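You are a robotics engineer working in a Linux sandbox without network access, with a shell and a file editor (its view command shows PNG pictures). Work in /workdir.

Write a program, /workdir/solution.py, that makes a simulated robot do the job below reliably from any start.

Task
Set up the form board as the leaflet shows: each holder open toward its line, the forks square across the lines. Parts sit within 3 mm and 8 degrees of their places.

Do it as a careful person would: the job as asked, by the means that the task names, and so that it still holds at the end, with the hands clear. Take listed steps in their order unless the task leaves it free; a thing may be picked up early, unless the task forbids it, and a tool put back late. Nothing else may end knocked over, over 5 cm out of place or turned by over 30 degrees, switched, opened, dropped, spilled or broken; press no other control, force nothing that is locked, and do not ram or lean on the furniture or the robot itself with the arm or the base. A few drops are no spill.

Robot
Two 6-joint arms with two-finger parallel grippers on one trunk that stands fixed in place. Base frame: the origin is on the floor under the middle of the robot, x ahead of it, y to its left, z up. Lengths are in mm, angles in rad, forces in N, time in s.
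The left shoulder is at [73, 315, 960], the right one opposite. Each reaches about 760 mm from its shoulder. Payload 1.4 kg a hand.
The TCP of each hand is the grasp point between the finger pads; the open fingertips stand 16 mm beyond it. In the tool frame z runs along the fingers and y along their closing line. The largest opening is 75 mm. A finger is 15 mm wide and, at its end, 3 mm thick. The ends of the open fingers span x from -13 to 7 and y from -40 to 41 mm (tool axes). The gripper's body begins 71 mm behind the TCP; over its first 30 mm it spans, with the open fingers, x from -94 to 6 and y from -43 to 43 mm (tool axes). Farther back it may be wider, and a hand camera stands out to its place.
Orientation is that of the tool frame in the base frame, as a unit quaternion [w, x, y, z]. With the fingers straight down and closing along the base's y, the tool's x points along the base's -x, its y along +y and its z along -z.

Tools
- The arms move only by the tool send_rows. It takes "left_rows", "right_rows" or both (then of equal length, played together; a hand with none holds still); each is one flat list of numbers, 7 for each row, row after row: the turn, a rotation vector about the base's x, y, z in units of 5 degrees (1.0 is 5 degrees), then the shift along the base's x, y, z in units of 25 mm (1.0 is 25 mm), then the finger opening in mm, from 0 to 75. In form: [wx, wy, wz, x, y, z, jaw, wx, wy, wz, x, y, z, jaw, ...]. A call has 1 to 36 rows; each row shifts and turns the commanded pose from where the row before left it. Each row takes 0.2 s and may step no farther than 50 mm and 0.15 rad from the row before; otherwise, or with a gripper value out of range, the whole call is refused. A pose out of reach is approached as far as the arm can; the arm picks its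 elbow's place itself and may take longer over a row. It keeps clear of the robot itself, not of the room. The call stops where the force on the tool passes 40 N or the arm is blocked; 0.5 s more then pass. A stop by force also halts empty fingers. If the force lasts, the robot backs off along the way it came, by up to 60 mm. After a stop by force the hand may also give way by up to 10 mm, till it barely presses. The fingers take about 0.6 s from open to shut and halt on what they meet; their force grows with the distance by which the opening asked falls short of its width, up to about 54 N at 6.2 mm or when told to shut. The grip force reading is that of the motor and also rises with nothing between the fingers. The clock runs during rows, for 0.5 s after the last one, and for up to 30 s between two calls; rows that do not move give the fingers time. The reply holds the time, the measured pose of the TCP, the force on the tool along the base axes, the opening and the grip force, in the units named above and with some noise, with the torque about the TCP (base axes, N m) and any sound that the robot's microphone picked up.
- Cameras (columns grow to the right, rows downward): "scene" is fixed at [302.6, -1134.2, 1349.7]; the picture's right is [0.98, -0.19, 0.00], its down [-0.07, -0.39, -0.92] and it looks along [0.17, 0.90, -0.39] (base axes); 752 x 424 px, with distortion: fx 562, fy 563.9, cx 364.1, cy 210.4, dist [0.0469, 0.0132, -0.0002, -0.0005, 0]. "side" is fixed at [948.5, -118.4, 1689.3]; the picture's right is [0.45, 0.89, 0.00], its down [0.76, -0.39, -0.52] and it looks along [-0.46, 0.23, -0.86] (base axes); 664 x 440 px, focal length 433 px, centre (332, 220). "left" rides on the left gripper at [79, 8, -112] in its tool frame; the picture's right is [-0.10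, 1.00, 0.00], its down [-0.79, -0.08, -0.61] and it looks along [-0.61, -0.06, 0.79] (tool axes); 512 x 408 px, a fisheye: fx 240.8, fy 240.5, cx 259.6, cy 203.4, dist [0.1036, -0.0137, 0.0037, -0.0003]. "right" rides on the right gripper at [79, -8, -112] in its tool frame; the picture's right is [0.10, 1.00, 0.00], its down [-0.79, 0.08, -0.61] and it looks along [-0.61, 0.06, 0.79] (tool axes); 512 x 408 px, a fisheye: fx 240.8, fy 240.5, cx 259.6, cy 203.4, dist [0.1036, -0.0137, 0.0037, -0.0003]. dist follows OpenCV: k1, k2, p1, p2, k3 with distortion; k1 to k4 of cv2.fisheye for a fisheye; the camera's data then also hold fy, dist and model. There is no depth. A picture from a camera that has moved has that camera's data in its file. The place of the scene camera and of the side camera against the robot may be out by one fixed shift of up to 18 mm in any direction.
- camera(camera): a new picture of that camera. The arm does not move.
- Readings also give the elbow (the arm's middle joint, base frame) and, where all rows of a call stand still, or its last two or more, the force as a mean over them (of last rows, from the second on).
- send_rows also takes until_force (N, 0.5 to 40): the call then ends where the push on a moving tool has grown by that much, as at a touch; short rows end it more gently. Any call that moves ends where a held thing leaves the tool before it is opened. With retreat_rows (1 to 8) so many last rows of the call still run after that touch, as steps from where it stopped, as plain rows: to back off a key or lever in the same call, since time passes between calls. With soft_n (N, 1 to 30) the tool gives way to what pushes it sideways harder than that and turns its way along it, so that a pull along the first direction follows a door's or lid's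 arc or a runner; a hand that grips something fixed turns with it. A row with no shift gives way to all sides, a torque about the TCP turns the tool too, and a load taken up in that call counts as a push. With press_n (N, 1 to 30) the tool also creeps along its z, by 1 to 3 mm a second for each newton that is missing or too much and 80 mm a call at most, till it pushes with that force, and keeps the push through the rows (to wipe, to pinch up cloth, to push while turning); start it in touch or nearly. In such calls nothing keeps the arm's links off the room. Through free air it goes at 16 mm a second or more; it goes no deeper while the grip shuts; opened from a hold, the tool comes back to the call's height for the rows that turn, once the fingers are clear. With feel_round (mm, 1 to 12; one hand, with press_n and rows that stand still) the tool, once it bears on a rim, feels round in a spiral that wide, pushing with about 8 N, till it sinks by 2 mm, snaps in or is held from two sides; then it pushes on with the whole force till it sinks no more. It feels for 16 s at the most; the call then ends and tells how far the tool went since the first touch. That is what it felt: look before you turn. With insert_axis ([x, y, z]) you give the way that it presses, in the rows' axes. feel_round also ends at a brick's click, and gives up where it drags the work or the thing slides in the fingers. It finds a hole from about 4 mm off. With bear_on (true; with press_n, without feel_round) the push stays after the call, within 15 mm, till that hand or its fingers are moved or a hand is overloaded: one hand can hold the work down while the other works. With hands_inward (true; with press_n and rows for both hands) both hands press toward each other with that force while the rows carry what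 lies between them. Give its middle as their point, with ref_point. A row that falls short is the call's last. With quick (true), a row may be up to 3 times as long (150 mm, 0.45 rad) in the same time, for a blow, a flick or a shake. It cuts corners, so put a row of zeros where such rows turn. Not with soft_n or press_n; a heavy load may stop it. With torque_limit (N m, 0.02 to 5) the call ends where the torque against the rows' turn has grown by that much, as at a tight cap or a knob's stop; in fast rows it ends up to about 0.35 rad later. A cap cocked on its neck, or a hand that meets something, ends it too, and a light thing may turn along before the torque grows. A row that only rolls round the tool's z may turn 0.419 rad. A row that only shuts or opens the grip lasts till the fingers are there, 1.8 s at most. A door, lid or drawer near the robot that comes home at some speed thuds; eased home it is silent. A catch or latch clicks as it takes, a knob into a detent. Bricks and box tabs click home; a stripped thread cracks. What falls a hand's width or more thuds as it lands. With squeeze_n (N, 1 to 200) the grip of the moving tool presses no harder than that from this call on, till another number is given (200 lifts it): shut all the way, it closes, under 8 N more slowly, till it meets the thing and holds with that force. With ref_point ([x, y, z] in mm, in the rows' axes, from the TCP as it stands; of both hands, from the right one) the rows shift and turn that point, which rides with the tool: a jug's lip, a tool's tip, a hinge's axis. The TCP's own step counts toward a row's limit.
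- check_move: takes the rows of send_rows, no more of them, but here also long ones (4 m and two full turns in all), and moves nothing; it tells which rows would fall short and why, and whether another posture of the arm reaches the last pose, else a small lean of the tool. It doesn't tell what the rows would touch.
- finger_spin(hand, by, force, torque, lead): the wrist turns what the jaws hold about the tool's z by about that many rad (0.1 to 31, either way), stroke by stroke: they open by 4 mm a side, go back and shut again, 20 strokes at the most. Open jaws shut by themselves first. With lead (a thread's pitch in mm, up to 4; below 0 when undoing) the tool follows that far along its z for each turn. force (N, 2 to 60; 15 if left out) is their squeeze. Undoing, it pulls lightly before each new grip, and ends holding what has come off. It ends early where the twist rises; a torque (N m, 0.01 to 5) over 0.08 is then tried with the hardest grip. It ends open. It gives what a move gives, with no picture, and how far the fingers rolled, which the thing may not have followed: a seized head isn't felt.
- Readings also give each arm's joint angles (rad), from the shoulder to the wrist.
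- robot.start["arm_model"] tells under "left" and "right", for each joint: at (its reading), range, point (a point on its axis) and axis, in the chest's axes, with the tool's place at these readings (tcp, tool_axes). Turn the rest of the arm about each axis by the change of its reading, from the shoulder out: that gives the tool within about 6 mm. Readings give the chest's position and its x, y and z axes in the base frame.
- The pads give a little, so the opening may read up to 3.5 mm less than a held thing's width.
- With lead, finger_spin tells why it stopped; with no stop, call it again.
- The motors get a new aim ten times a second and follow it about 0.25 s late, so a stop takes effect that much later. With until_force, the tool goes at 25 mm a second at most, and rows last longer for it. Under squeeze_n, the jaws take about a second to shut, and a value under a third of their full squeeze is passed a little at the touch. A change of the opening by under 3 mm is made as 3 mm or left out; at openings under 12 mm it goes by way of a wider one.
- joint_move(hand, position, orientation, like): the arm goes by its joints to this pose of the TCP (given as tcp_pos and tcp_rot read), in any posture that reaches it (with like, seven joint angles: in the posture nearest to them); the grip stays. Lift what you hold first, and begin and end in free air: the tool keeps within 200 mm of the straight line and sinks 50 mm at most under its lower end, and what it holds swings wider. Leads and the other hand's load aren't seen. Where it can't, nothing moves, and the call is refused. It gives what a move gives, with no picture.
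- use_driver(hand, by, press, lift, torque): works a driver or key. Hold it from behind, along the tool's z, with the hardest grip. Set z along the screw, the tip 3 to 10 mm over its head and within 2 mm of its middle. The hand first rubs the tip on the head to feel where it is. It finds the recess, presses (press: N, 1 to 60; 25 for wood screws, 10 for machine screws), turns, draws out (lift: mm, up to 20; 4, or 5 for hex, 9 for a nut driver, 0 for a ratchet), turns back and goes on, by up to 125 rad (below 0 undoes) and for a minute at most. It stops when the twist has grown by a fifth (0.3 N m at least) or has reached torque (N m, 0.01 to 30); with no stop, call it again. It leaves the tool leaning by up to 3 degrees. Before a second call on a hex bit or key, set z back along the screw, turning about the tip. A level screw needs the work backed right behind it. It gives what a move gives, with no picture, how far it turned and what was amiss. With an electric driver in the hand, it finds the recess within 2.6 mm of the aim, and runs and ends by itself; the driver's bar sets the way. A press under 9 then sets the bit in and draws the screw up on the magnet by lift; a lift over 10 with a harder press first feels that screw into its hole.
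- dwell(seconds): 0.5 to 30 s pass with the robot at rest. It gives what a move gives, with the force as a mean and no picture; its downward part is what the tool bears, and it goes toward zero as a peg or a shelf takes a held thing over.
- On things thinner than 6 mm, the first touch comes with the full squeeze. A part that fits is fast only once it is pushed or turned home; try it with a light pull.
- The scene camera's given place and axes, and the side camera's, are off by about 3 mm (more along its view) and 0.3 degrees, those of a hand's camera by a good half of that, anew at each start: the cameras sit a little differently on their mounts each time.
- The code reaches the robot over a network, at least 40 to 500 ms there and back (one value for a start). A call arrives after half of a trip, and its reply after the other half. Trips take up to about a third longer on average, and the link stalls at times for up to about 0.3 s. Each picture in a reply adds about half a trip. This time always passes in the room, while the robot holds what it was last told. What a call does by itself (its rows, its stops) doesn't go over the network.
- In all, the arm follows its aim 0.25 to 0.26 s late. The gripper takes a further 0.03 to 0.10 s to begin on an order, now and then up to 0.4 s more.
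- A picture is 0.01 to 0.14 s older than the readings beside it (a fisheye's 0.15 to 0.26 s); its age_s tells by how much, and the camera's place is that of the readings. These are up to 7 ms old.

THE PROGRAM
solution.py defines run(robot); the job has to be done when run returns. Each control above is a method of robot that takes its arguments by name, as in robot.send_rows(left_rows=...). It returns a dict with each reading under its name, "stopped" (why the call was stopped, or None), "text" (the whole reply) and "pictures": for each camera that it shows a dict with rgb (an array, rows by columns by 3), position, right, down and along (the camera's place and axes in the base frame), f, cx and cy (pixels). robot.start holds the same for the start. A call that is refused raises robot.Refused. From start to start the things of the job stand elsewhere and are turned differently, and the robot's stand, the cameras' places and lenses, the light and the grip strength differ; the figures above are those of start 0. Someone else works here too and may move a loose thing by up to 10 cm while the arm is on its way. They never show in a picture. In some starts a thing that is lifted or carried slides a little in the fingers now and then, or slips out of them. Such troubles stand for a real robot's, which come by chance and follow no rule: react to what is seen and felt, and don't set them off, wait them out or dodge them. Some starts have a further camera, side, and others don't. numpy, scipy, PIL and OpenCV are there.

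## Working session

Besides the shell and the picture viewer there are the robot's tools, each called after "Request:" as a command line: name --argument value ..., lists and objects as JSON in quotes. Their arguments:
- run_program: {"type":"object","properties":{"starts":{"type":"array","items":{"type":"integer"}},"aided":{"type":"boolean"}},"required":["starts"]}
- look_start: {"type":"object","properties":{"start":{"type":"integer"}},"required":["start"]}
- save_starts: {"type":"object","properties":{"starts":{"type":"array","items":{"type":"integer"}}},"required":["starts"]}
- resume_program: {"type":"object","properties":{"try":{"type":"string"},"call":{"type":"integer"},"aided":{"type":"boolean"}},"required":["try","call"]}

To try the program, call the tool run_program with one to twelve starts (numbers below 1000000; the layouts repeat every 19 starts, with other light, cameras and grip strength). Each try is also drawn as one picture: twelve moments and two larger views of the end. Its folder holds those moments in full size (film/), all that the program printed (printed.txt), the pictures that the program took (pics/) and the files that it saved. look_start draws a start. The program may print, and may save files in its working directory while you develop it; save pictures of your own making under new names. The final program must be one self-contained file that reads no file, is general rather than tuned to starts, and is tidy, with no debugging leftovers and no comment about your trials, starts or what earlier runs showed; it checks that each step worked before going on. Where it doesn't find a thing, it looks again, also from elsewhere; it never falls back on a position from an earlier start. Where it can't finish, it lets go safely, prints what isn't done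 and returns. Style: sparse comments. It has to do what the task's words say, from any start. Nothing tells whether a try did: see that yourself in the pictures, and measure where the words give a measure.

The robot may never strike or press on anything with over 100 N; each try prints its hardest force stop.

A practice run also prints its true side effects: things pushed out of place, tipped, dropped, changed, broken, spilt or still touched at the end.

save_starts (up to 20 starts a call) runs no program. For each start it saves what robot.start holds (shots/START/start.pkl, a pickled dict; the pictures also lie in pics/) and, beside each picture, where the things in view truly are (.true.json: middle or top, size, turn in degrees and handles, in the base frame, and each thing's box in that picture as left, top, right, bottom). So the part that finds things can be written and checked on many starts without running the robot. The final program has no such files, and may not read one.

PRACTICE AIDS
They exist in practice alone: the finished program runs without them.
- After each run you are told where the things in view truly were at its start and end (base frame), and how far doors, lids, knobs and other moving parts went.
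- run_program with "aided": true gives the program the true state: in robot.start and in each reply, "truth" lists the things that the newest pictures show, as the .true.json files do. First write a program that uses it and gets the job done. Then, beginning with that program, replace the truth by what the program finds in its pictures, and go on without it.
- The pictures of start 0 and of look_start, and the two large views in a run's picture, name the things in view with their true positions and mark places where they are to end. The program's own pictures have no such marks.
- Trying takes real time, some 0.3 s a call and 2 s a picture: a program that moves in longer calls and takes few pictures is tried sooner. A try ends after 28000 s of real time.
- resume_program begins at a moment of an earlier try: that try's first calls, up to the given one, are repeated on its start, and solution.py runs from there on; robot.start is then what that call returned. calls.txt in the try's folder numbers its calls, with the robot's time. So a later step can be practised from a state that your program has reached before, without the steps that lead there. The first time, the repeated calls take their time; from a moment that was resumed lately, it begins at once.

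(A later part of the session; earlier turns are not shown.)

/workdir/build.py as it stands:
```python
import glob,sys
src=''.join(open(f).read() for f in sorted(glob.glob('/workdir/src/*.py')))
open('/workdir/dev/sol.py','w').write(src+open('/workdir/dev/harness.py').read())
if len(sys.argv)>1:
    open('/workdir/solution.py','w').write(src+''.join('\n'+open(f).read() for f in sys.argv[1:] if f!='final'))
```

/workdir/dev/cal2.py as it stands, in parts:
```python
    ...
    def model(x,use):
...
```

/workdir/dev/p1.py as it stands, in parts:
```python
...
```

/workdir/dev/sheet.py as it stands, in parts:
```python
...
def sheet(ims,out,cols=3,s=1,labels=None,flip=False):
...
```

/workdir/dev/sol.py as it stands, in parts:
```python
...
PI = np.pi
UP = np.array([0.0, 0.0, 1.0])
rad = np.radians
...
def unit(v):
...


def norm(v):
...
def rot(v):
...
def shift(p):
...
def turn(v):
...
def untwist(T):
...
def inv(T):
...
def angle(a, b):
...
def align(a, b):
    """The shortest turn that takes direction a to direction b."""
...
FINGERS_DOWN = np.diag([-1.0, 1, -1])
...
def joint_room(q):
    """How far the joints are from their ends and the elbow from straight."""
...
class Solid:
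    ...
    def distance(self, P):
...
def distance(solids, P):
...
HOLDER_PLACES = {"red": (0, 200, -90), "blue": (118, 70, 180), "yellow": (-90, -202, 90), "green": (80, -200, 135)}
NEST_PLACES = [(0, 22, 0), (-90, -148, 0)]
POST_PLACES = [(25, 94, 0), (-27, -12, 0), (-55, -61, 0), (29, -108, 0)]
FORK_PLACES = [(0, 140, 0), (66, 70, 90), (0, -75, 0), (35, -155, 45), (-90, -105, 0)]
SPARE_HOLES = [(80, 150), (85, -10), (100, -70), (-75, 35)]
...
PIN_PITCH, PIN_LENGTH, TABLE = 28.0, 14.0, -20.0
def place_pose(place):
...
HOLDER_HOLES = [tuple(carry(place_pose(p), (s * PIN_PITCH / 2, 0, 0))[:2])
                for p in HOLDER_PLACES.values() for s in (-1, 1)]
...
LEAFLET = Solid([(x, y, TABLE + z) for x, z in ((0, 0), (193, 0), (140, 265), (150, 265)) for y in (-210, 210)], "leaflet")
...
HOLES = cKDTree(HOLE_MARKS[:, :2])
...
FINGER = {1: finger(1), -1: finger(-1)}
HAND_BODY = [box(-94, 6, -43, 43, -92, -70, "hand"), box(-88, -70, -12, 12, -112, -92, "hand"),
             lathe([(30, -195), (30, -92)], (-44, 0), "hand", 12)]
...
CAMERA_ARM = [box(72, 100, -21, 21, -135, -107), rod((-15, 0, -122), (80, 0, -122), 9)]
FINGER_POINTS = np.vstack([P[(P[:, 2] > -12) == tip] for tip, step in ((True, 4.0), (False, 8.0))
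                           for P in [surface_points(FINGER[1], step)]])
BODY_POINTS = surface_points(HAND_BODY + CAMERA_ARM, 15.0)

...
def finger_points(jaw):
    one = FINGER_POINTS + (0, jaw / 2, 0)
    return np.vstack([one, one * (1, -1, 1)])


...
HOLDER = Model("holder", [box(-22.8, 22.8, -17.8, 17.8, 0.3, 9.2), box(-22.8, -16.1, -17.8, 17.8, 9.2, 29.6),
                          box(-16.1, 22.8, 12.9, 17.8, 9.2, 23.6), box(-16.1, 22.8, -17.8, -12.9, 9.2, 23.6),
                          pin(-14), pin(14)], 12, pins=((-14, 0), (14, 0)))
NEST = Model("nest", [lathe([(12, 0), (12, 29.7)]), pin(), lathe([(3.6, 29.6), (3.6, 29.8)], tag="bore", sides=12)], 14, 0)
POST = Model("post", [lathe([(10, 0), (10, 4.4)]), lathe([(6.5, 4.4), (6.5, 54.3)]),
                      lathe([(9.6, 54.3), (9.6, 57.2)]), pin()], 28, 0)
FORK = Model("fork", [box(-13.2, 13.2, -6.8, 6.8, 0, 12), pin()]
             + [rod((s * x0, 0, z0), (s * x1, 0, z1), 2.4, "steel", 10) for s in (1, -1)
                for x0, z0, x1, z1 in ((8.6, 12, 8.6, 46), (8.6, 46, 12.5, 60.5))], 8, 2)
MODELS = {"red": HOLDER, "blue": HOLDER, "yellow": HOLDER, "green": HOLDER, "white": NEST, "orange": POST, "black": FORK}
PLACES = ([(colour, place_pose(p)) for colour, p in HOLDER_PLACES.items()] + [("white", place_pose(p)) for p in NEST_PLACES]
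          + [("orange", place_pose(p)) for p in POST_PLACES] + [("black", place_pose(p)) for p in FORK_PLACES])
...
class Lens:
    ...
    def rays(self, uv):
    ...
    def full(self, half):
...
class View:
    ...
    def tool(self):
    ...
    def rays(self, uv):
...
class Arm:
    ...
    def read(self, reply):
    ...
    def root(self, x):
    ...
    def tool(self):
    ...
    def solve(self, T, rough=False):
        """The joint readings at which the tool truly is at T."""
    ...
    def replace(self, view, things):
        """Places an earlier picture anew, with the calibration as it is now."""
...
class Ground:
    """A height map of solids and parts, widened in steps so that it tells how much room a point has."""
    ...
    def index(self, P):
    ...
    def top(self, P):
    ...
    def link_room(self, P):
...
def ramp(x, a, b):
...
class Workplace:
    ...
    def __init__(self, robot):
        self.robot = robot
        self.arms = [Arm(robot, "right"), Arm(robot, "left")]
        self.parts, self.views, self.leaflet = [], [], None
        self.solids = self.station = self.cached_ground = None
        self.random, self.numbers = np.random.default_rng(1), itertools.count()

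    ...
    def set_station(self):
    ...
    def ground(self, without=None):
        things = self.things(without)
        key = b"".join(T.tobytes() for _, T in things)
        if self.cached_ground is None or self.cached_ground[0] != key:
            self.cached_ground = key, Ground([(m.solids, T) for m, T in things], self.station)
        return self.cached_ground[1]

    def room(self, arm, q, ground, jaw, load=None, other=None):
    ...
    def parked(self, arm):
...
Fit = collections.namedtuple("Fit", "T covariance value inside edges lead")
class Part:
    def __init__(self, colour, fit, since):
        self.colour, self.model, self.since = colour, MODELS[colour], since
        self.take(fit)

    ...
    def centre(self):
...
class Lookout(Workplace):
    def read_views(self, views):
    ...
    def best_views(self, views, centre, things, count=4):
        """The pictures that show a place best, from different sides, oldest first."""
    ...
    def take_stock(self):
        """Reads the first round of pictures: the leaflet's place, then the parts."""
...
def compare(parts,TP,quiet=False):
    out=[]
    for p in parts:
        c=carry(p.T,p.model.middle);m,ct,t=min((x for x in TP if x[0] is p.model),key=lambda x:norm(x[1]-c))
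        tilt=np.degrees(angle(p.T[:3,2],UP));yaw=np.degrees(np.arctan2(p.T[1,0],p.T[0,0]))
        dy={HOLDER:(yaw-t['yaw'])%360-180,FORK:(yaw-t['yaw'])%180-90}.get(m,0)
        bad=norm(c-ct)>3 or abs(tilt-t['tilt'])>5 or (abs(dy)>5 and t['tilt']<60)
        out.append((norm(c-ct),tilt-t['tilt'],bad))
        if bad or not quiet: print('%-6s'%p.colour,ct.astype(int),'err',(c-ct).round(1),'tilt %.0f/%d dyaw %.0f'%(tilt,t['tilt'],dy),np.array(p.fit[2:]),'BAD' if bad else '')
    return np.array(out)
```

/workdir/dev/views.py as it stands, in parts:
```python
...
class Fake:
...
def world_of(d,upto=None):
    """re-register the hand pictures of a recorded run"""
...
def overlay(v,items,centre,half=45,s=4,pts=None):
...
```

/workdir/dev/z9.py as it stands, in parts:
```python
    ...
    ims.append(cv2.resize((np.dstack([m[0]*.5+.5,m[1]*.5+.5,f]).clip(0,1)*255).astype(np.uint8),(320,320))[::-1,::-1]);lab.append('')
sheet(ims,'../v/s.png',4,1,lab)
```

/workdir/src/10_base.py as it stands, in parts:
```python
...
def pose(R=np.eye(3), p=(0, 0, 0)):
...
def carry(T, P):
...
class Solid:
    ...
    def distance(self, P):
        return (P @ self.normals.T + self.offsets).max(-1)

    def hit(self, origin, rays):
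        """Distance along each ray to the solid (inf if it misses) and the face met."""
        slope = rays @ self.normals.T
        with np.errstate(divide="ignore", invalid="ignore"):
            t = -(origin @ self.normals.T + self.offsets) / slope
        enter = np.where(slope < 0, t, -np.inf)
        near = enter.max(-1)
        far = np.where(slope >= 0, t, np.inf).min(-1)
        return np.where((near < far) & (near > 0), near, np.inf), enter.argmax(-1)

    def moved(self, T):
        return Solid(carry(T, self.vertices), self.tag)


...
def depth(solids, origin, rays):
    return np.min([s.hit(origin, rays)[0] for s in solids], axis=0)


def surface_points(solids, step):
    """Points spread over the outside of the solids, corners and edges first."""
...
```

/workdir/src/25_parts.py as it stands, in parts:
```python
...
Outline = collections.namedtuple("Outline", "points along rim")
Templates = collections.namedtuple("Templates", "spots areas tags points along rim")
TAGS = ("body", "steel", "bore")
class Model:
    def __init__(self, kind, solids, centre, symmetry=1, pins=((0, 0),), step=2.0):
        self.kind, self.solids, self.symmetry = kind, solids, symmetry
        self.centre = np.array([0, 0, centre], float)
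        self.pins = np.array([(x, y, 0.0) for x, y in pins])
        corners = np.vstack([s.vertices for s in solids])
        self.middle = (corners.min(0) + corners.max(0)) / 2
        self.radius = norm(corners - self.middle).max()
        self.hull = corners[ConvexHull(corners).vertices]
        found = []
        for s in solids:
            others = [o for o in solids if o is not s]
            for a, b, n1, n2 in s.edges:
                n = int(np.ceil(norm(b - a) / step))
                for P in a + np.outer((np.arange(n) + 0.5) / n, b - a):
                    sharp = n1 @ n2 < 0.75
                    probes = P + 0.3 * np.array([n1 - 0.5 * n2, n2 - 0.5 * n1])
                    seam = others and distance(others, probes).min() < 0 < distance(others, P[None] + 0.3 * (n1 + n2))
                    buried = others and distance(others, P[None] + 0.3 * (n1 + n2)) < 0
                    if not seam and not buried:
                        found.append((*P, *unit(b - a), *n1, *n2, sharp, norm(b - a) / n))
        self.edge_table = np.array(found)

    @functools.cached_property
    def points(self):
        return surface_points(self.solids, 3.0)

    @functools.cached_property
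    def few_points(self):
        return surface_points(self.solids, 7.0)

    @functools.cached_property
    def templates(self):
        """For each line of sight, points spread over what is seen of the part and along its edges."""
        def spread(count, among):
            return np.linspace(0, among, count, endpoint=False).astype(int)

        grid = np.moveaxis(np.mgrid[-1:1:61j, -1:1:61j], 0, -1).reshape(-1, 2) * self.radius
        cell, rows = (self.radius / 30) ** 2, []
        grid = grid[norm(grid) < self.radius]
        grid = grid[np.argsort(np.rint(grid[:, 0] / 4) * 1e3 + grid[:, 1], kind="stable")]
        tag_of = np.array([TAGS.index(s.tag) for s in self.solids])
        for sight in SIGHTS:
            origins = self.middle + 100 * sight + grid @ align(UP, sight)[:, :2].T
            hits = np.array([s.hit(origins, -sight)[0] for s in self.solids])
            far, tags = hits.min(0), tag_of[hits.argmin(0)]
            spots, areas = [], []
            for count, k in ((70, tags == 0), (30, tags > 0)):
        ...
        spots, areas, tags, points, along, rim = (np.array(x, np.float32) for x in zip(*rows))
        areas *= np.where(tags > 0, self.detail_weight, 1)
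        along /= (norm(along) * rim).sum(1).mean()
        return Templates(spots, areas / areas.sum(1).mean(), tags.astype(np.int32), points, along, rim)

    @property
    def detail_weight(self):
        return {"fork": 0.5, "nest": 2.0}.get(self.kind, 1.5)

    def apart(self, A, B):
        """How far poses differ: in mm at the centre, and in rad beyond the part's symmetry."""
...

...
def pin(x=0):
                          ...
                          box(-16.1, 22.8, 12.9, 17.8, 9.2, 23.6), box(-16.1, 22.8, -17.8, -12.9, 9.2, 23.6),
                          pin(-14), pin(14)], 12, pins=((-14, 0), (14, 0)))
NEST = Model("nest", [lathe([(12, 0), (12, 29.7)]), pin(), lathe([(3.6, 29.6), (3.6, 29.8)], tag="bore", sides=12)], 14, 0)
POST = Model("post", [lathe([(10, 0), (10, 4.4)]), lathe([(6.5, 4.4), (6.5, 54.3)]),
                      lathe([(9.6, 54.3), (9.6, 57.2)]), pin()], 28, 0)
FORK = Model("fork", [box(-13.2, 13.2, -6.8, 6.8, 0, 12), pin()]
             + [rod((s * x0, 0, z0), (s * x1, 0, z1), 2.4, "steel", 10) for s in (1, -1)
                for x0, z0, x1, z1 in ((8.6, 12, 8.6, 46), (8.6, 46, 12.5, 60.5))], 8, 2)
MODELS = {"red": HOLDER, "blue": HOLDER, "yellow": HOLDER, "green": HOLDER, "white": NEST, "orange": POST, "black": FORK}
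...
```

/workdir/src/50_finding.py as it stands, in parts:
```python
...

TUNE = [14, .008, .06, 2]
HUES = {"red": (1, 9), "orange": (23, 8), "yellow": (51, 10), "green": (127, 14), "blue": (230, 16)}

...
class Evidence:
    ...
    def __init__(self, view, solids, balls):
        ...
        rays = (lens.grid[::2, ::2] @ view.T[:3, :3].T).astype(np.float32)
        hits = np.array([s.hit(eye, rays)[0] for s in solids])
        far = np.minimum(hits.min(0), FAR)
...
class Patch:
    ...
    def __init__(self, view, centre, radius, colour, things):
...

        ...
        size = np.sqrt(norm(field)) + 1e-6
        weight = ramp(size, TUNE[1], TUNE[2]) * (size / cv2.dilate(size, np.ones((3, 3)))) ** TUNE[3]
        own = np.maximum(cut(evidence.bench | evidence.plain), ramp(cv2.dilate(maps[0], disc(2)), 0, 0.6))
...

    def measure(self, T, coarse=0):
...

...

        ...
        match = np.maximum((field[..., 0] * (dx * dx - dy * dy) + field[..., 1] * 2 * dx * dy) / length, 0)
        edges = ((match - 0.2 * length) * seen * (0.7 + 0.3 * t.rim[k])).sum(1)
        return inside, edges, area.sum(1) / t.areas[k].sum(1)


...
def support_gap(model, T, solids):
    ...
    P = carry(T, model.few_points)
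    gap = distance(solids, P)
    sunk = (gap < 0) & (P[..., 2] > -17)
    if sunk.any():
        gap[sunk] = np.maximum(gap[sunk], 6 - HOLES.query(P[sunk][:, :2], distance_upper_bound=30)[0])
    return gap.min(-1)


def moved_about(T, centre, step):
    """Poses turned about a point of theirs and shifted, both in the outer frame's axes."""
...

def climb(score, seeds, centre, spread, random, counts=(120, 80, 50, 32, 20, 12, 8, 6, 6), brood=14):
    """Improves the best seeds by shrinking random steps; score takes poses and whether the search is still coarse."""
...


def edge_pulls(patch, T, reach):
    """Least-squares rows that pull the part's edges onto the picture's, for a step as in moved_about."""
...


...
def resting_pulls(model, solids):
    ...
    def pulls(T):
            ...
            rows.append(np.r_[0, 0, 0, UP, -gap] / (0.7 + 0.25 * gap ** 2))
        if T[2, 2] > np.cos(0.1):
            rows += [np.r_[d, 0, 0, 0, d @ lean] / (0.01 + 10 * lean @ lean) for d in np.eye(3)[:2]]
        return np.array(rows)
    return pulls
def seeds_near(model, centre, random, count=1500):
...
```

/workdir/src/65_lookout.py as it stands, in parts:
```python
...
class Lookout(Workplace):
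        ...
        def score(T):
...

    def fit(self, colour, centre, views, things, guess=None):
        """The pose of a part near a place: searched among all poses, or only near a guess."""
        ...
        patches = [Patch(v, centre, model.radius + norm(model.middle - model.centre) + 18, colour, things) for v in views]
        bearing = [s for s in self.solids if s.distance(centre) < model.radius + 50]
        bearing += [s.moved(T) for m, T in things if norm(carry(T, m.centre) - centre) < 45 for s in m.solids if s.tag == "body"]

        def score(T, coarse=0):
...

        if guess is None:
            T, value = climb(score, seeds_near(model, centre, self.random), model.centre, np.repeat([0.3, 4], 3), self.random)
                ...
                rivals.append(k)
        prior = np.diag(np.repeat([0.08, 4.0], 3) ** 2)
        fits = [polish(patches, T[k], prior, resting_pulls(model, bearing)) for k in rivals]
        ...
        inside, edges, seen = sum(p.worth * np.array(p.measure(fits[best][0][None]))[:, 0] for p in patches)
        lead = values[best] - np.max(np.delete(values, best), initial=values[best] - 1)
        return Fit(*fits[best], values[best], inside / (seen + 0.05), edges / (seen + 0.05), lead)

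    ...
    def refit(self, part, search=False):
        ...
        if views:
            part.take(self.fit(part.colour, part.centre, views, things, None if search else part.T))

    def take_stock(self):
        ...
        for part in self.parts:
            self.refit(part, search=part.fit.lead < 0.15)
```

```bash
cd /workdir && python3 - <<'E'
s=open('/workdir/src/50_finding.py').read()
s=s.replace("TUNE[0]","40").replace("TUNE[1], TUNE[2]","0.006, 0.04").replace("TUNE[3]","1.5").replace('TUNE = [14, .008, .06, 2]\n','')
s=s.replace("* seen * (0.7 + 0.3 * t.rim[k])).sum(1)\n        return inside, edges,","* seen * t.weights[k]).sum(1)\n        return inside * self.model.boost, edges * self.model.boost,")
open('/workdir/src/50_finding.py','w').write(s)
s=open('/workdir/src/25_parts.py').read()
s=s.replace('"spots areas tags points along rim"','"spots areas tags points along weights"')
s=s.replace('''        along /= (norm(along) * rim).sum(1).mean()
        return Templates(spots, areas / areas.sum(1).mean(), tags.astype(np.int32), points, along, rim)

    @property
    def detail_weight(self):
        return {"fork": 0.8, "nest": 2.0}.get(self.kind, 1.5)
'''.replace('0.8','0.5'),'''        steel = distance([s for s in self.solids if s.tag == "body"], points) > 0.5
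        weights = ((0.7 + 0.3 * rim) * np.where(steel, min(self.detail, 1), 1)).astype(np.float32)
        along /= (norm(along) * rim * weights).sum(1).mean()
        return Templates(spots, areas / areas.sum(1).mean(), tags.astype(np.int32), points, along, weights)
''')
s=s.replace("self.detail_weight","self.detail")
s=s.replace('''centre, symmetry=1, pins=((0, 0),), step=2.0):
        self.kind, self.solids, self.symmetry = kind, solids, symmetry
''','''centre, symmetry, detail, boost=1.0, pins=((0, 0),), step=2.0):
        """detail is the weight of the metal and the bore in a match, boost makes up for a part that shows poorly."""
        self.kind, self.solids, self.symmetry, self.detail, self.boost = kind, solids, symmetry, detail, boost
''')
s=s.replace('pin(14)], 12, pins=','pin(14)], 12, 1, 1.5, pins=').replace('sides=12)], 14, 0)','sides=12)], 14, 0, 2.0)').replace('pin()], 28, 0)','pin()], 28, 0, 1.5)').replace('], 8, 2)','], 8, 2, 0.5, 1.5)')
open('/workdir/src/25_parts.py','w').write(s)
E
python3 build.py; cd dev; python3 p1.py 010_start19 010_start20 > /tmp/a.txt & python3 p1.py 010_start21 010_start23 010_start25; wait; cat /tmp/a.txt
```

```text
leaflet 1.7181063
  no white [ 15. 324.   2.] 0.57 [ 0.1   0.19 -0.12  0.07]
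  no white [ 39. 320.   8.] 0.55 [ 0.08  0.15 -0.11  0.03]
010_start21 time 36.2 15 (array([245.7 ,  85.03]), np.float64(3.9145087058519783))
blue   [-181 -246   -2] err [ 0.  -0.4  0.2] tilt 42/42 dyaw -179 [0.81 0.63 0.26 1.  ] BAD
mean err 0.9457858599590533 max 1.5841382950322498 min lead 0.06969885770673845 min val 0.6441678176926003
leaflet 1.2067891
  no black [115. 359.   5.] 0.41 [0.34 0.14 0.33 1.  ]
  no white [ 54. 368.   2.] 0.56 [-0.26  0.26 -0.06  0.  ]
  no white [ 73. 323.   8.] 0.53 [ 0.01  0.08 -0.14  1.  ]
  no white [ -10. -347.    2.] 0.42 [-0.3   0.26 -0.08  0.01]
010_start23 time 42.7 15 (array([ 183.73, -114.85]), np.float64(8.058172640949724))
black  [ 25 362  23] err [ 2.1 -1.   0.9] tilt 6/0 dyaw -3 [0.76 0.66 0.26 1.  ] BAD
mean err 0.9807650881378819 max 2.464407438198459 min lead 1.0 min val 0.3905536101521072
leaflet 1.7435907
  no white [ 46. 313.  11.] 0.64 [ 0.2   0.3  -0.12  1.  ]
  no white [ 56. 366.   2.] 0.59 [-0.02  0.07 -0.16  0.14]
  no white [ 44. 362.   8.] 0.52 [ 0.03  0.1  -0.11  0.01]
  no white [-82. 301.   2.] 0.48 [-0.31  0.11 -0.05  0.02]
  no white [ 43. 322.   5.] 0.45 [ 0.19  0.27 -0.12  1.  ]
010_start25 time 32.1 15 (array([236.94,  65.7 ]), np.float64(-1.339491044531773))
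mean err 1.006162195961114 max 2.5745082417333216 min lead 1.0 min val 0.49250594175560847
leaflet 1.7388965
  no white [  5. 313.   5.] 0.6 [-0.05 -0.01 -0.08  0.03]
  no white [ 49. 308.   2.] 0.56 [ 0.05  0.16 -0.15  0.04]
  no white [107. 369.   2.] 0.42 [-0.1  -0.1  -0.14  0.18]
010_start19 time 32.7 15 (array([217.7 , -78.39]), np.float64(5.90923026191281))
white  [ 48 255   2] err [ 0.4  0.1 13.2] tilt 179/0 dyaw 0 [0.59 0.54 0.24 1.  ] BAD
mean err 1.8598383767997408 max 13.238160359149287 min lead 1.0 min val 0.2245619535862694
leaflet 1.7416812
  no white [ 54. 362.   2.] 0.58 [-0.13  0.4  -0.01  0.04]
  no white [104. 366.   2.] 0.58 [-0.21  0.33 -0.03  0.  ]
  no white [ 46. 312.   5.] 0.54 [ 0.06  0.13 -0.14  0.  ]
010_start20 time 39.6 15 (array([236.  , -33.05]), np.float64(-4.0103779113820055))
blue   [-166 -275    2] err [2.2 0.1 1.2] tilt 6/0 dyaw -1 [1.21 0.81 0.49 1.  ] BAD
mean err 0.9512098538313396 max 2.5369790085799333 min lead 1.0 min val 0.5320593528277662
```

```bash
cd /workdir && python3 - <<'E'
s=open('/workdir/src/50_finding.py').read()
a=s.index('def climb(');b=s.index('def edge_pulls')
s=s[:a]+'''def climb(score, T, centre, spread, random, counts, coarse_rounds, brood=14):
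    """Improves the best poses by shrinking random steps; score takes poses and whether the search is still coarse."""
    value = score(T, 1)
    for k, count in enumerate(counts):
        T = T[np.argsort(-value)[:count]]
        steps = random.normal(size=(len(T), brood + 2 * k, 6)) * spread * 0.75 ** k
        steps *= random.random(steps.shape) < 0.6
        steps[:, 0] = 0
        tried = moved_about(T[:, None], centre, steps)
        values = score(tried.reshape(-1, 4, 4), int(k < coarse_rounds)).reshape(len(T), -1)
        T, value = tried[np.arange(len(T)), values.argmax(1)], values.max(1)
    order = np.argsort(-value)
    return T[order], value[order]


def distinct(model, T, count):
    kept = [0]
    for k in range(1, len(T)):
        if len(kept) < count and model.apart(T[kept], T[k])[1].min() > 0.45:
            kept.append(k)
    return kept


'''+s[b:]
s=s.replace('''        if T[2, 2] > np.cos(0.1):
            rows += [np.r_[d, 0, 0, 0, d @ lean] / (0.01 + 10 * lean @ lean) for d in np.eye(3)[:2]]
''','''        if seat is not None or T[2, 2] > np.cos(0.14):
            spread = 0.008 if seat is not None else 0.006 + 2 * lean @ lean
            rows += [np.r_[d, 0, 0, 0, d @ lean] / spread for d in np.eye(3)[:2]]
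''')
s=s.replace('''    gap = distance(solids, P)
    sunk = (gap < 0) & (P[..., 2] > -17)
    if sunk.any():
        gap[sunk] = np.maximum(gap[sunk], 6 - HOLES.query(P[sunk][:, :2], distance_upper_bound=30)[0])
    return gap.min(-1)
''','''    gap = distance(solids, P)
    sunk = (gap < 0) & (P[..., 2] > -17) & (model.few_points[:, 2] < -0.5)
    if sunk.any():
        gap[sunk] = np.maximum(gap[sunk], 6 - HOLES.query(P[sunk][:, :2], distance_upper_bound=20)[0])
    return gap.min(-1)
''')
open('/workdir/src/50_finding.py','w').write(s)
s=open('/workdir/src/10_base.py').read()
s=s.replace('''        return (P @ self.normals.T + self.offsets).max(-1)
''','''        return (self.normals @ P.reshape(-1, 3).T + self.offsets[:, None]).max(0).reshape(P.shape[:-1])
''')
s=s.replace('''        slope = rays @ self.normals.T
        with np.errstate(divide="ignore", invalid="ignore"):
            t = -(origin @ self.normals.T + self.offsets) / slope
        enter = np.where(slope < 0, t, -np.inf)
        near = enter.max(-1)
        far = np.where(slope >= 0, t, np.inf).min(-1)
        return np.where((near < far) & (near > 0), near, np.inf), enter.argmax(-1)
''','''        slope = self.normals @ rays.reshape(-1, 3).T
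        with np.errstate(divide="ignore", invalid="ignore"):
            t = -(self.normals @ origin.reshape(-1, 3).T + self.offsets[:, None]) / slope
        near, far = np.where(slope < 0, t, -np.inf).max(0), np.where(slope >= 0, t, np.inf).min(0)
        return np.where((near < far) & (near > 0), near, np.inf).reshape(np.broadcast_shapes(origin.shape, rays.shape)[:-1])
''').replace('"""Distance along each ray to the solid (inf if it misses) and the face met."""','"""Distance along each ray to the solid, inf if it misses."""')
s=s.replace("s.hit(origin, rays)[0]","s.hit(origin, rays)")
s=s.replace('''        return Solid(carry(T, self.vertices), self.tag)
''','''        return Solid(carry(T, self.vertices), self.tag)
''')
open('/workdir/src/10_base.py','w').write(s)
for f in ('25_parts','50_finding'):
    s=open(f'/workdir/src/{f}.py').read()
    s=s.replace("s.hit(origins, -sight)[0]","s.hit(origins, -sight)").replace("s.hit(eye, rays)[0]","s.hit(eye, rays)")
    open(f'/workdir/src/{f}.py','w').write(s)
s=open('/workdir/src/25_parts.py').read()
s=s.replace('''    def apart(self''','''    @functools.cached_property
    def lookalikes(self):
        """Turns of the part that leave it looking much the same."""
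        turns = Rotation.create_group("O").as_matrix() if self.symmetry else np.array([np.eye(3), np.diag([1.0, -1, -1])])
        return pose(turns, self.centre - turns @ self.centre)

    def apart(self''')
s=s.replace("return surface_points(self.solids, 7.0)","return surface_points(self.solids, 0.22 * self.radius + 1)")
open('/workdir/src/25_parts.py','w').write(s)
s=open('/workdir/src/65_lookout.py').read()
a=s.index('        if guess is None:');b=s.index('        prior = np.diag')
s=s[:a]+'''        if guess is None or search:
            T = seeds_near(model, centre, self.random)
            T, _ = climb(score, T, model.centre, np.repeat([0.3, 4], 3), self.random, (90, 50, 30, 16, 8, 5), 4)
            best = T[distinct(model, T, 3)] if guess is None else np.array([T[0], guess])
            T = np.concatenate([best[1:], best[0] @ model.lookalikes])
            T, value = climb(score, T, model.centre, np.repeat([0.12, 2.5], 3), self.random, (26, 14, 8, 6, 5, 4), 2, 24)
        else:
            T, value = climb(score, guess[None], model.centre, np.repeat([0.06, 2], 3), self.random, (1,) * 6, 2, 50)
        rivals = [k for k in distinct(model, T, 3) if value[k] > value[0] - 0.2]
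'''+s[b:]
s=s.replace("things, guess=None):","things, guess=None, search=False):").replace("things, None if search else part.T))","things, part.T, search))")
s=s.replace("initial=values[best] - 1)","initial=values[best] - 0.25)")
s=s.replace('''        bearing += [s.moved(T) for m, T in things if norm(carry(T, m.centre) - centre) < 45 for s in m.solids if s.tag == "body"]
''','''''').replace("model.radius + 50]","model.radius + 25]")
s=s.replace("part.fit.lead < 0.15","part.fit.lead < 0.12")
open('/workdir/src/65_lookout.py','w').write(s)
E
python3 build.py; cd dev; export OMP_NUM_THREADS=1 OPENBLAS_NUM_THREADS=1; python3 p1.py 010_start19 010_start20 > /tmp/a.txt & python3 p1.py 010_start21 010_start23 010_start25 | grep -v "no white"; wait; grep -v "no white" /tmp/a.txt;  python3 -m cProfile -s tottime p1.py 010_start21 | grep -A22 "tottime" | cut -c1-140
```

```text
leaflet 1.7181063
010_start21 time 26.4 15 (array([245.7 ,  85.03]), np.float64(3.9145087058519783))
mean err 0.9588243587094488 max 1.762398738830824 min lead 0.06983353163302486 min val 0.6382792462044954
leaflet 1.2067891
  no black [115. 359.   5.] 0.41 [0.36 0.13 0.33 0.25]
010_start23 time 24.0 15 (array([ 183.73, -114.85]), np.float64(8.058172640949724))
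mean err 0.8454107605416901 max 1.4986200090357034 min lead 0.0916040435922848 min val 0.3945122906959943
leaflet 1.7435907
010_start25 time 19.2 15 (array([236.94,  65.7 ]), np.float64(-1.339491044531773))
mean err 1.0674030440313451 max 2.7349740038094645 min lead 0.14277774380210784 min val 0.49411097295117934
leaflet 1.7388965
010_start19 time 27.4 15 (array([217.7 , -78.39]), np.float64(5.90923026191281))
mean err 1.022314221876417 max 1.9936211598410198 min lead 0.05447944548428896 min val 0.22257554460967702
leaflet 1.7416812
010_start20 time 22.8 15 (array([236.  , -33.05]), np.float64(-4.0103779113820055))
mean err 0.9602701071292111 max 2.523501916101073 min lead 0.1355748829493354 min val 0.5327886352515709
   ncalls  tottime  percall  cumtime  percall filename:lineno(function)
    19736    3.018    0.000    3.728    0.000 sol.py:178(hit)
     3204    2.858    0.001    3.062    0.001 sol.py:1093(place)
     1602    2.614    0.002    8.602    0.005 sol.py:1086(measure)
   197960    2.126    0.000    2.126    0.000 {method 'reduce' of 'numpy.ufunc' objects}
       36    1.106    0.031    3.081    0.086 sol.py:998(__init__)
    37202    0.587    0.000    0.599    0.000 sol.py:74(carry)
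    29165    0.503    0.000    0.718    0.000 sol.py:175(distance)
    19461    0.442    0.000    1.251    0.000 numeric.py:1556(cross)
    68852    0.393    0.000    0.393    0.000 {method 'astype' of 'numpy.ndarray' objects}
     2895    0.354    0.000    0.354    0.000 {GaussianBlur}
    14595    0.323    0.000    0.447    0.000 sol.py:521(project)
    49844    0.311    0.000    0.969    0.000 _linalg.py:2623(norm)
      342    0.301    0.001    0.301    0.001 {morphologyEx}
     4670    0.278    0.000    0.278    0.000 {remap}
   117299    0.276    0.000    0.431    0.000 numeric.py:1420(normalize_axis_tuple)
     4806    0.230    0.000    0.230    0.000 sol.py:1105(<genexpr>)
     1521    0.223    0.000    0.520    0.000 sol.py:540(inside)
    13888    0.209    0.000    0.227    0.000 _methods.py:98(_clip)
        4    0.196    0.049    2.399    0.600 sol.py:405(templates)
      968    0.194    0.000    0.387    0.000 sol.py:625(profile)
    58626    0.191    0.000    0.708    0.000 numeric.py:1482(moveaxis)
      122    0.190    0.002    1.920    0.016 sol.py:1044(__init__)
```

```bash
cd /workdir && cat > src/70_planning.py <<'E'

# ---------------------------------------------------------------- grasps and moves

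Grasps = collections.namedtuple("Grasps", "tools widths costs")
Hold = collections.namedtuple("Hold", "arm part H width")
Step = collections.namedtuple("Step", "cost part arm grasp pick opening target")
PAD_MIDDLE = np.array([1.0, 0, 6])
PAD = np.array([(x, 0, z) for z in np.arange(-11, 15.0, 2) for x in np.arange(5.5, -3 - 0.71 * (15.5 - z), -2)])
# per kind: closing direction (0 is across y), width, where the pads' middle may lie, extra cost
GRIPS = {"holder": [(0, 35.6, itertools.product((-9, 0, 9), [0], (12, 16)), 0),
                    (90, 45.6, itertools.product([0], (-13, 0, 13), (7, 12)), 0.7)],
         "nest": [(0, 24, [(0, 0, z) for z in (12, 17, 22)], 0)],
         "post": [(0, 13, [(0, 0, z) for z in (16, 24, 32, 40)], 0)],
         "fork": [(0, 13.6, itertools.product((-5, 0, 5), [0], (7, 10, 12)), 0)]}
# per kind: which way of the part points down when it lies still, and about how many more moves it then needs
RESTS = {"holder": [((0, 0, -1), 1), ((0, 0.67, -0.74), 1), ((0, -0.67, -0.74), 1), ((-1, 0, 0), 2), ((0, 1, 0), 2), ((0, -1, 0), 2)],
         "nest": [((1, 0, 0), 2)], "post": [((1, 0, 0), 2)], "fork": [((0, 1, 0.05), 3), ((1, 0, -0.1), 2)]}


@functools.cache
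def grasps_of(model):
    """Tool poses in the part's frame at which both pads bear on it."""
    found = []
    for across, width, points, extra in GRIPS[model.kind]:
        yaws = (across, across + 180) if model.symmetry == 1 else (across,)
        for p, yaw, pitch in itertools.product(list(points), yaws, np.arange(-180, 180, 7.5)):
            G = pose(rot(UP * rad(yaw)) @ rot((0, rad(pitch), 0)) @ FINGERS_DOWN, p) @ shift(-PAD_MIDDLE)
            borne = min((distance(model.solids, carry(G, PAD + (0, s * (width / 2 - 0.8), 0))) < 0) @ np.where(PAD[:, 2] > 0, 4, 1.5)
                        for s in (1, -1))
            if borne > 45 and carry(inv(G), model.hull)[:, 2].min() > -56:
                found.append((G, width, extra + 50 / borne))
    return Grasps(*map(np.array, zip(*found)))


@functools.cache
def rests_of(model):
    facets = ConvexHull(model.hull).equations
    best = [facets[(facets[:, :3] @ unit(down)).argmax()] for down, _ in RESTS[model.kind]]
    return [(pose(align(f[:3], -UP), -f[3] * UP), moves) for f, (_, moves) in zip(best, RESTS[model.kind])]


def spins(model, T):
    """The poses that are the same as T for this part."""
    if model.symmetry == 0 and abs(T[2, 2]) < 0.99:
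        T = T @ turn(UP * np.arctan2(T[2, 1], T[2, 0]))
    return T @ turn(UP * np.linspace(0, 2 * PI, model.symmetry or 24, endpoint=False)[:, None])


def way_up(tool):
    """The steepest direction in which the open fingers can leave a part."""
    return unit(UP - tool[..., 2:3, 1] * tool[..., :3, 1])


def span(model, tools):
    return 2 * np.abs(carry(inv(tools), model.hull)[..., 1]).max(-1)


class Planner(Lookout):
    def strain(self, arm, tools, spans, ground, picking):
        """How awkward each tool pose is (inf if it can't be used), and the opening to use there."""
        cost, opening = np.full(len(tools), np.inf), np.zeros(len(tools))
        k = np.flatnonzero((tools[:, 2, 2] < -0.3) & (np.abs(tools[:, 2, 1]) < 0.8))
        for bad_arm, bad in self.failed_poses:
            if bad_arm is arm:
                k = k[norm(untwist(inv(bad) @ tools[k]) * np.repeat([1 / 0.2, 1 / 12], 3)) > 1] if len(k) else k
        if len(k):
            q = arm.solve(shift(way_up(tools[k]) * np.array([0, 35, 75])[:, None, None]) @ tools[k], rough=True)
            slack = joint_room(q)
            ok = slack[:2].min(0) > 0.045
            k, q, slack = k[ok], q[0, ok], slack[:, ok]
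        if not len(k):
            return cost, opening
        T = tools[k]
        links = arm.links(q)[1][:, 5:]
        room = np.minimum(ground.room(carry(T, BODY_POINTS)).min(1) - 3, ground.link_room(links).min(1))
        base = (0.7 * ramp(slack[:2].min(0), 0.3, 0.045) + 0.5 * (slack[2] < 0.03) + 0.04 * np.maximum(12 - room, 0) ** 2
                + 0.6 * np.arccos(-T[:, 2, 2]) ** 2 + 1.5 * T[:, 2, 1] ** 2)
        k, T, base = k[room >= 3], T[room >= 3], base[room >= 3]

        def finger_room(jaw):
            aside = np.sign(FINGERS[:, 1:2]) * (jaw[:, None, None] / 2 * T[:, None, :3, 1])
            return ground.room(carry(T, FINGERS) + aside + 3 * UP).min(1, initial=99)

        shut = finger_room(spans[k])
        for gap, extra in ((22, 0), (11, 0.8)) if picking else ((12, 0), (7, 0.5)):
            jaw = np.minimum(spans[k] + gap, 75)
            room = np.minimum(shut, finger_room(jaw))
            value = np.where(room >= 3, base + extra + 0.07 * np.maximum(8 - room, 0) ** 2, np.inf)
            opening[k] = np.where(value < cost[k], jaw, opening[k])
            cost[k] = np.minimum(value, cost[k])
        return cost, opening

    def options(self, arm, model, T, grasps, ground, picking):
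        """For each grasp on the part at T: its cost, the tool's pose and the opening."""
        tools = spins(model, T)[:, None] @ grasps
        spans = np.broadcast_to(span(model, grasps), tools.shape[:2])
        cost, opening = (x.reshape(spans.shape) for x in self.strain(arm, tools.reshape(-1, 4, 4), spans.ravel(), ground, picking))
        best = cost.argmin(0), np.arange(len(grasps))
        return cost[best], tools[best], opening[best]

    def is_free(self, model, T, ground, gap=3):
        P = carry(T, model.few_points)
        return ground.room(P + (np.maximum(P[:, 2:], self.station.top(P)[:, None] + gap + 1) - P[:, 2:]) * UP).min() >= gap

    def waysides(self, part, ground, count):
        """Poses in which the part could wait, each with a cost and about how many more moves it then needs."""
        model, found = part.model, []
        if len(model.pins) == 1:
            holes = SPARE_HOLES + [p[:2] for p in NEST_PLACES + POST_PLACES + FORK_PLACES] + HOLDER_HOLES
            seats = [place_pose((*h, yaw)) for h in holes for yaw in range(0, 180, 30 if model.symmetry else 180)]
        else:
            seats = [place_pose((x, y, yaw + more)) for x, y, yaw in HOLDER_PLACES.values() for more in (0, 180)]
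        found = [(T, 0.0 if norm(T[:2, 3] - SPARE_HOLES).min() < 1 else 0.4, 1) for T in seats if self.is_free(model, T, ground, 6)]
        wanted, rests = len(found) + count, rests_of(model)
        for _ in range(30 * count):
            rest, moves = rests[self.random.integers(len(rests))]
            T = turn(UP * self.random.uniform(0, 2 * PI)) @ rest
            at = self.random.uniform((-170, -470, 0), (90, 470, 0))
            at[2] = self.station.top(at)
            T = shift(at - carry(T, model.centre) * (1, 1, 0)) @ T
            P = carry(T, model.few_points)
            feet = P[P[:, 2] < at[2] + 3]
            level = np.abs(self.station.top(at + 1.3 * (P - at)) - at[2]).max() < 0.5 and TABLE - 1 < at[2] < 1
            if level and HOLES.query(feet[:, :2])[0].min() > 11 and self.is_free(model, T, ground, 12):
                found.append((T, 1.5 if T[2, 2] > 0.99 else 0.8, moves))
            if len(found) == wanted:
                break
        return found

    def picks(self, part, ground, hold=None):
        """Per arm: the grasps that can be had now, with their costs, tool poses and openings."""
        if hold:
            return {hold.arm: (inv(hold.H)[None], np.zeros(1), [None], [None])}
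        grasps, found = grasps_of(part.model), {}
        for arm in self.arms:
            cost, tools, openings = self.options(arm, part.model, part.T, grasps.tools, ground, True)
            k = np.flatnonzero(np.isfinite(cost))
            if len(k):
                found[arm] = grasps.tools[k], (cost + grasps.costs)[k], tools[k], openings[k]
        return found

    def best_step(self, part, picks, target, ground):
        steps = [Step(np.inf, part, *[None] * 5)]
        for arm, (grasps, costs, tools, openings) in picks.items():
            total = costs + self.options(arm, part.model, target, grasps, ground, False)[0]
            k = total.argmin()
            steps.append(Step(total[k], part, arm, grasps[k], tools[k], openings[k], target))
        return min(steps, key=lambda s: s.cost)

    def some(self, costs, count):
        """Indices of a few cheap entries, not all alike."""
        order = np.argsort(costs + self.random.uniform(0, 2.5, len(costs)))[:count]
        return order[np.isfinite(costs[order])]

    def relay(self, part, goal, picks, ground, count):
        """The best first step by way of a wayside."""
        model, grasps, lasts = part.model, grasps_of(part.model), {}
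        few = 60 if model.symmetry else 14
        picks = {arm: tuple(np.asarray(x)[k] for x in pick) for arm, pick in picks.items() for k in [self.some(pick[1], few)]}
        for arm in self.arms:
            costs = self.options(arm, model, goal, grasps.tools, ground, False)[0] + grasps.costs
            k = self.some(costs, 2 * few)
            if len(k):
                lasts[arm] = grasps.tools[k], costs[k]
        best = Step(np.inf, part, *[None] * 5)
        for T, extra, moves in self.waysides(part, ground, count) if lasts else []:
            if part.T is not None and np.all(np.less(model.apart(T, part.T), (15, 0.3))):
                continue
            step = self.best_step(part, picks, T, ground)
            if step.cost + extra + 3 < best.cost:
                rest = min((costs + self.options(arm, model, T, tools, ground, True)[0]).min() for arm, (tools, costs) in lasts.items())
                far = min(norm((T[:3, 3] - arm.root(arm.x)[:3, 3])[:2]) for arm in lasts)
                total = step.cost + extra + 3 + min(rest, 8 + 6 * moves + abs(far - 380) / 60)
                best = min(best, step._replace(cost=total), key=lambda s: s.cost)
        return best

    def plan(self, parts, goal, hold=None):
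        """The next step towards having one of the parts at the goal, or None."""
        steps, picks = [], {}
        for part in parts:
            ground = self.ground(part)
            if self.is_free(part.model, goal, ground, 1.5):
                picks[part] = self.picks(part, ground, hold)
                steps.append(self.best_step(part, picks[part], goal, ground))
        steps = [s._replace(cost=s.cost + 2 * s.part.failures) for s in steps]
        easiest = sorted((p for p in picks if picks[p]), key=lambda p: min(x[1].min() for x in picks[p].values()) + 2 * p.failures)
        for part, count, good in [(p, 50, 8.5) for p in easiest[:1]] + [(p, 250, 17) for p in easiest[:2]]:
            if min(s.cost for s in steps) > good:
                steps.append(self.relay(part, goal, picks[part], self.ground(part), count))
        return min((s for s in steps if np.isfinite(s.cost)), key=lambda s: s.cost, default=None)
E
python3 - <<'E'
s=open('/workdir/src/20_station.py').read()
a=s.index('FINGER_POINTS = np');b=s.index('BODY_POINTS =')
s=s[:a]+'''FINGER_POINTS = np.vstack([P[(P[:, 2] > -12) == tip] for tip, step in ((True, 6.0), (False, 12.0))
                           for P in [surface_points(FINGER[1], step)]]) + (0, 0.01, 0)
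FINGERS = np.vstack([FINGER_POINTS, FINGER_POINTS * (1, -1, 1)])
'''+s[b:]
s=s.replace('''    one = FINGER_POINTS + (0, jaw / 2, 0)
    return np.vstack([one, one * (1, -1, 1)])
''','''    return FINGERS + np.sign(FINGERS) * (0, jaw / 2, 0)
''')
s=s.replace('''BODY_POINTS = surface_points(HAND_BODY + CAMERA_ARM, 15.0)''','''BODY_POINTS = surface_points(HAND_BODY + CAMERA_ARM, 16.0)''')
open('/workdir/src/20_station.py','w').write(s)
s=open('/workdir/src/60_workplace.py').read()
s=s.replace("self.parts, self.views, self.leaflet = [], [], None","self.parts, self.views, self.failed_poses, self.leaflet = [], [], [], None")
s=s.replace('''        if self.cached_ground is None or self.cached_ground[0] != key:
            self.cached_ground = key, Ground([(m.solids, T) for m, T in things], self.station)
        return self.cached_ground[1]
''','''        if key not in self.grounds:
            self.grounds = dict(list(self.grounds.items())[-1:])
            self.grounds[key] = Ground([(m.solids, T) for m, T in things], self.station)
        return self.grounds[key]
''').replace("        self.cached_ground = None\n","        self.grounds = {}\n").replace("self.solids = self.station = self.cached_ground = None","self.solids, self.station, self.grounds = [], None, {}")
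open('/workdir/src/60_workplace.py','w').write(s)
s=open('/workdir/src/65_lookout.py').read()
s=s.replace("self.colour, self.model, self.since = colour, MODELS[colour], since","self.colour, self.model, self.since, self.failures = colour, MODELS[colour], since, 0")
open('/workdir/src/65_lookout.py','w').write(s)
E
cat > dev/p2.py <<'E'
# plans through whole jobs on perceived scenes, moving parts ideally
from views import *
import sys,views;views.Workplace=Planner
def scene(d):
    f=f'../runs/{d}/scene.pkl'
    if not os.path.exists(f):
        w=world_of('../runs/'+d);w.take_stock();dump_scene(w,f)
    S=pickle.load(open(f,'rb'));w=Planner(Fake(next(iter_calls('../runs/'+d))[2]))
    for a,(x,g) in zip(w.arms,S['arms']): a.x=x;a.root_guess=g;a.q=w.parked(a)
    w.leaflet=S['leaflet'];w.set_station();w.parts=[Part(c,Fit(*f),0) for c,f in S['parts']];return w
def whole(w):
    done=[];out=[]
    for colour,goal in PLACES:
        txt=colour[:3]
        for n in range(5):
            loose=[p for p in w.parts if p.colour==colour and p not in done];s=w.plan(loose,goal)
            if s is None: txt+=' NONE'+str([(p.centre.astype(int).tolist(),len(w.picks(p,w.ground(p)))) for p in loose]);break
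            txt+=' %s%.1f/%d'%(s.arm.name[0],s.cost,np.degrees(np.arccos(-s.pick[2,2])));s.part.T=s.target
            if s.target is goal: done.append(s.part);break
            txt+='>'
        out.append(txt)
    return ' | '.join(out)
if __name__=='__main__':
  for d in sys.argv[1:]:
    w=scene(d);t=time.time();print(d,whole(w),'%.0fs'%(time.time()-t))
E
cat >> dev/harness.py <<'E'
def iter_calls(d):
    f=open(d+'/calls.pkl','rb');n,kw,r=_pk.load(f)
    for p in r.get('pictures',{}).values(): p['rgb']=cv2.imdecode(p['rgb'],1)
    yield n,kw,r
def dump_scene(w,f='scene.pkl'):
    _pk.dump(dict(arms=[(a.x,a.root_guess) for a in w.arms],leaflet=w.leaflet,parts=[(p.colour,tuple(p.fit)) for p in w.parts]),open(f,'wb'))
E
python3 build.py; cd dev; export OMP_NUM_THREADS=1 OPENBLAS_NUM_THREADS=1; python3 -c "
from sol import *
print(len(FINGERS),len(BODY_POINTS))
for m in (HOLDER,NEST,POST,FORK): print(m.kind,len(grasps_of(m).tools),grasps_of(m).costs.min(),[(np.degrees(angle(T[:3,2],UP)).round(),T[2,3].round(1)) for T,_ in rests_of(m)])
"; python3 p2.py 010_start19 010_start20 > /tmp/a.txt & python3 p2.py 010_start21 010_start23 010_start25 | grep -v "no \|leaf"; wait; grep -v "no \|leaf" /tmp/a.txt
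```

```text
276 293
holder 1150 0.15360983102918588 [(np.float64(0.0), np.float64(14.0)), (np.float64(44.0), np.float64(12.0)), (np.float64(44.0), np.float64(12.0)), (np.float64(90.0), np.float64(22.8)), (np.float64(90.0), np.float64(17.8)), (np.float64(90.0), np.float64(17.8))]
nest 144 0.27548209366391185 [(np.float64(90.0), np.float64(11.9))]
post 192 0.352112676056338 [(np.float64(90.0), np.float64(9.9))]
fork 432 0.22522522522522523 [(np.float64(95.0), np.float64(7.9)), (np.float64(88.0), np.float64(13.2))]
010_start21 red r4.4/52 | blu r8.4/2> l0.6/29 | yel r8.0/31> l2.8/30 | gre r1.0/15 | whi l3.8/7> r1.3/45 | whi l0.5/22 | ora r0.7/30 | ora l4.6/18 | ora l3.9/7> l0.4/7 | ora l10.0/16> l0.9/37 | bla l1.5/0 | bla l2.9/14 | bla l2.5/22 | bla l7.5/7> r2.8/22 | bla l2.2/15 6s
010_start23 red r4.1/0> l0.5/22 | blu r4.1/8> l0.5/22 | yel r4.6/37> r0.3/14 | gre r2.9/9 | whi l1.1/45 | whi r4.0/22> l0.4/14 | ora l0.9/37 | ora r1.0/30 | ora r3.9/7> l0.4/7 | ora l0.7/29 | bla l1.6/7 | bla l1.9/7 | bla l2.4/22 | bla l7.4/7> r2.8/22 | bla l1.7/0 11s
010_start25 red r2.9/37 | blu r0.7/37 | yel r0.7/29 | gre r5.2/14> r0.2/7 | whi l0.6/22 | whi l1.1/44 | ora l0.6/22 | ora l0.9/37 | ora l1.1/37 | ora l4.7/17> r0.4/7 | bla l1.6/7 | bla l6.5/0> r2.4/7 | bla l7.6/0> r2.8/22 | bla l7.9/15> r2.8/22 | bla l3.9/44 8s
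010_start19 red r4.1/0> l0.5/22 | blu r6.0/45> l1.4/45 | yel r0.7/37 | gre r9.0/14> r3.5/66 | whi r0.9/37 | whi l0.5/14 | ora l1.5/52 | ora r0.7/30 | ora l3.9/7> l0.4/7 | ora l0.7/29 | bla l1.9/15 | bla l9.7/7> l4.6/7 | bla l2.4/22 | bla l8.8/22> r3.1/29 | bla l2.8/37 7s
010_start20 red r0.4/22 | blu r2.6/18 | yel NONE[([173, -197, 2], 0)] | gre r4.5/34 | whi l4.2/37> r0.4/7 | whi l0.9/37 | ora l0.7/29 | ora l0.8/30 | ora l0.6/22 | ora l1.4/52 | bla l1.2/0 | bla l2.9/15 | bla l4.0/37 | bla l7.2/0> r2.8/22 | bla l5.8/0> r1.8/0 7s/workdir/dev/sol.py:1659: RuntimeWarning: invalid value encountered in arccos
  + 0.6 * np.arccos(-T[:, 2, 2]) ** 2 + 1.5 * T[:, 2, 1] ** 2)
/workdir/dev/sol.py:1659: RuntimeWarning: invalid value encountered in arccos
  + 0.6 * np.arccos(-T[:, 2, 2]) ** 2 + 1.5 * T[:, 2, 1] ** 2)
```

```bash
cd /workdir/dev && cat > p3.py <<'E'
from p2 import *
from sheet import sheet
def why(w,p,n=8):
    g=grasps_of(p.model);ground=w.ground(p);tools=(spins(p.model,p.T)[:,None]@g.tools).reshape(-1,4,4);sp=np.tile(span(p.model,g.tools),len(tools)//len(g.tools))
    print(p.colour,p.centre,'axes',p.T[:3,:3].T.round(2).tolist())
    for arm in w.arms:
        k=np.flatnonzero((tools[:,2,2]<-.15)&(abs(tools[:,2,1])<.9));T=tools[k]
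        q=arm.solve(shift(way_up(T)*np.array([0,35])[:,None,None])@T,rough=True);sl=joint_room(q).min(0);ok=sl>0
        if not ok.any(): print(arm.name,'no reach');continue
        T,k,sl,q=T[ok],k[ok],sl[ok],q[0,ok];rb=ground.room(carry(T,BODY_POINTS));body=rb.min(1)-3;link=ground.link_room(arm.links(q)[1][:,5:]).min(1)
        fing=np.array([min(ground.room(carry(t,finger_points(s+x))+3*UP).min() for x in (0,11)) for t,s in zip(T,sp[k])])
        m=np.min([body-3,link-3,fing-3,(sl-.045)*100],0)
        for i in np.argsort(-m)[:n]: print(' ',arm.name[0],'tilt %.0f'%np.degrees(np.arccos(-T[i,2,2])),'z',T[i,:3,2].round(2),'y',T[i,:3,1].round(2),'span %.0f slack %.2f body %.0f link %.0f fing %.1f'%(sp[k[i]],sl[i],body[i],link[i],fing[i]),BODY_POINTS[rb[i].argmin()].astype(int))
if __name__=='__main__':
    d=sys.argv[1];w=scene(d);c=np.array(eval(sys.argv[2]));p=min(w.parts,key=lambda p:norm(p.centre[:2]-c));print('leaflet',w.leaflet[:2,3],np.degrees(w.leaflet[1,0]));why(w,p)
    w2=world_of('../runs/'+d)
    for v in w2.views: v.arm.replace(v,[])
    w2.leaflet=w.leaflet;w2.set_station();w2.read_views(w2.views)
    L=surface_points([LEAFLET.moved(w.leaflet)],12);L=L[np.sort(L@LEAFLET.moved(w.leaflet).normals.T+LEAFLET.moved(w.leaflet).offsets,1)[:,-2]>-.1]
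    sheet([overlay(v,[(p.model,p.T)],p.centre,100,2,L) for v in w2.best_views(w2.views,p.centre,[],3)],'../v/s.png',3,1)
E
python3 p3.py 010_start20 173,-197 2>&1 | grep -v Warn
```

```text
leaflet [236.   -33.05] -4.0103779113820055
yellow [ 173.06 -197.25    2.86] axes [[-0.0, 0.01, 1.0], [1.0, 0.07, 0.0], [-0.07, 1.0, -0.01]]
right no reach
left no reach
```

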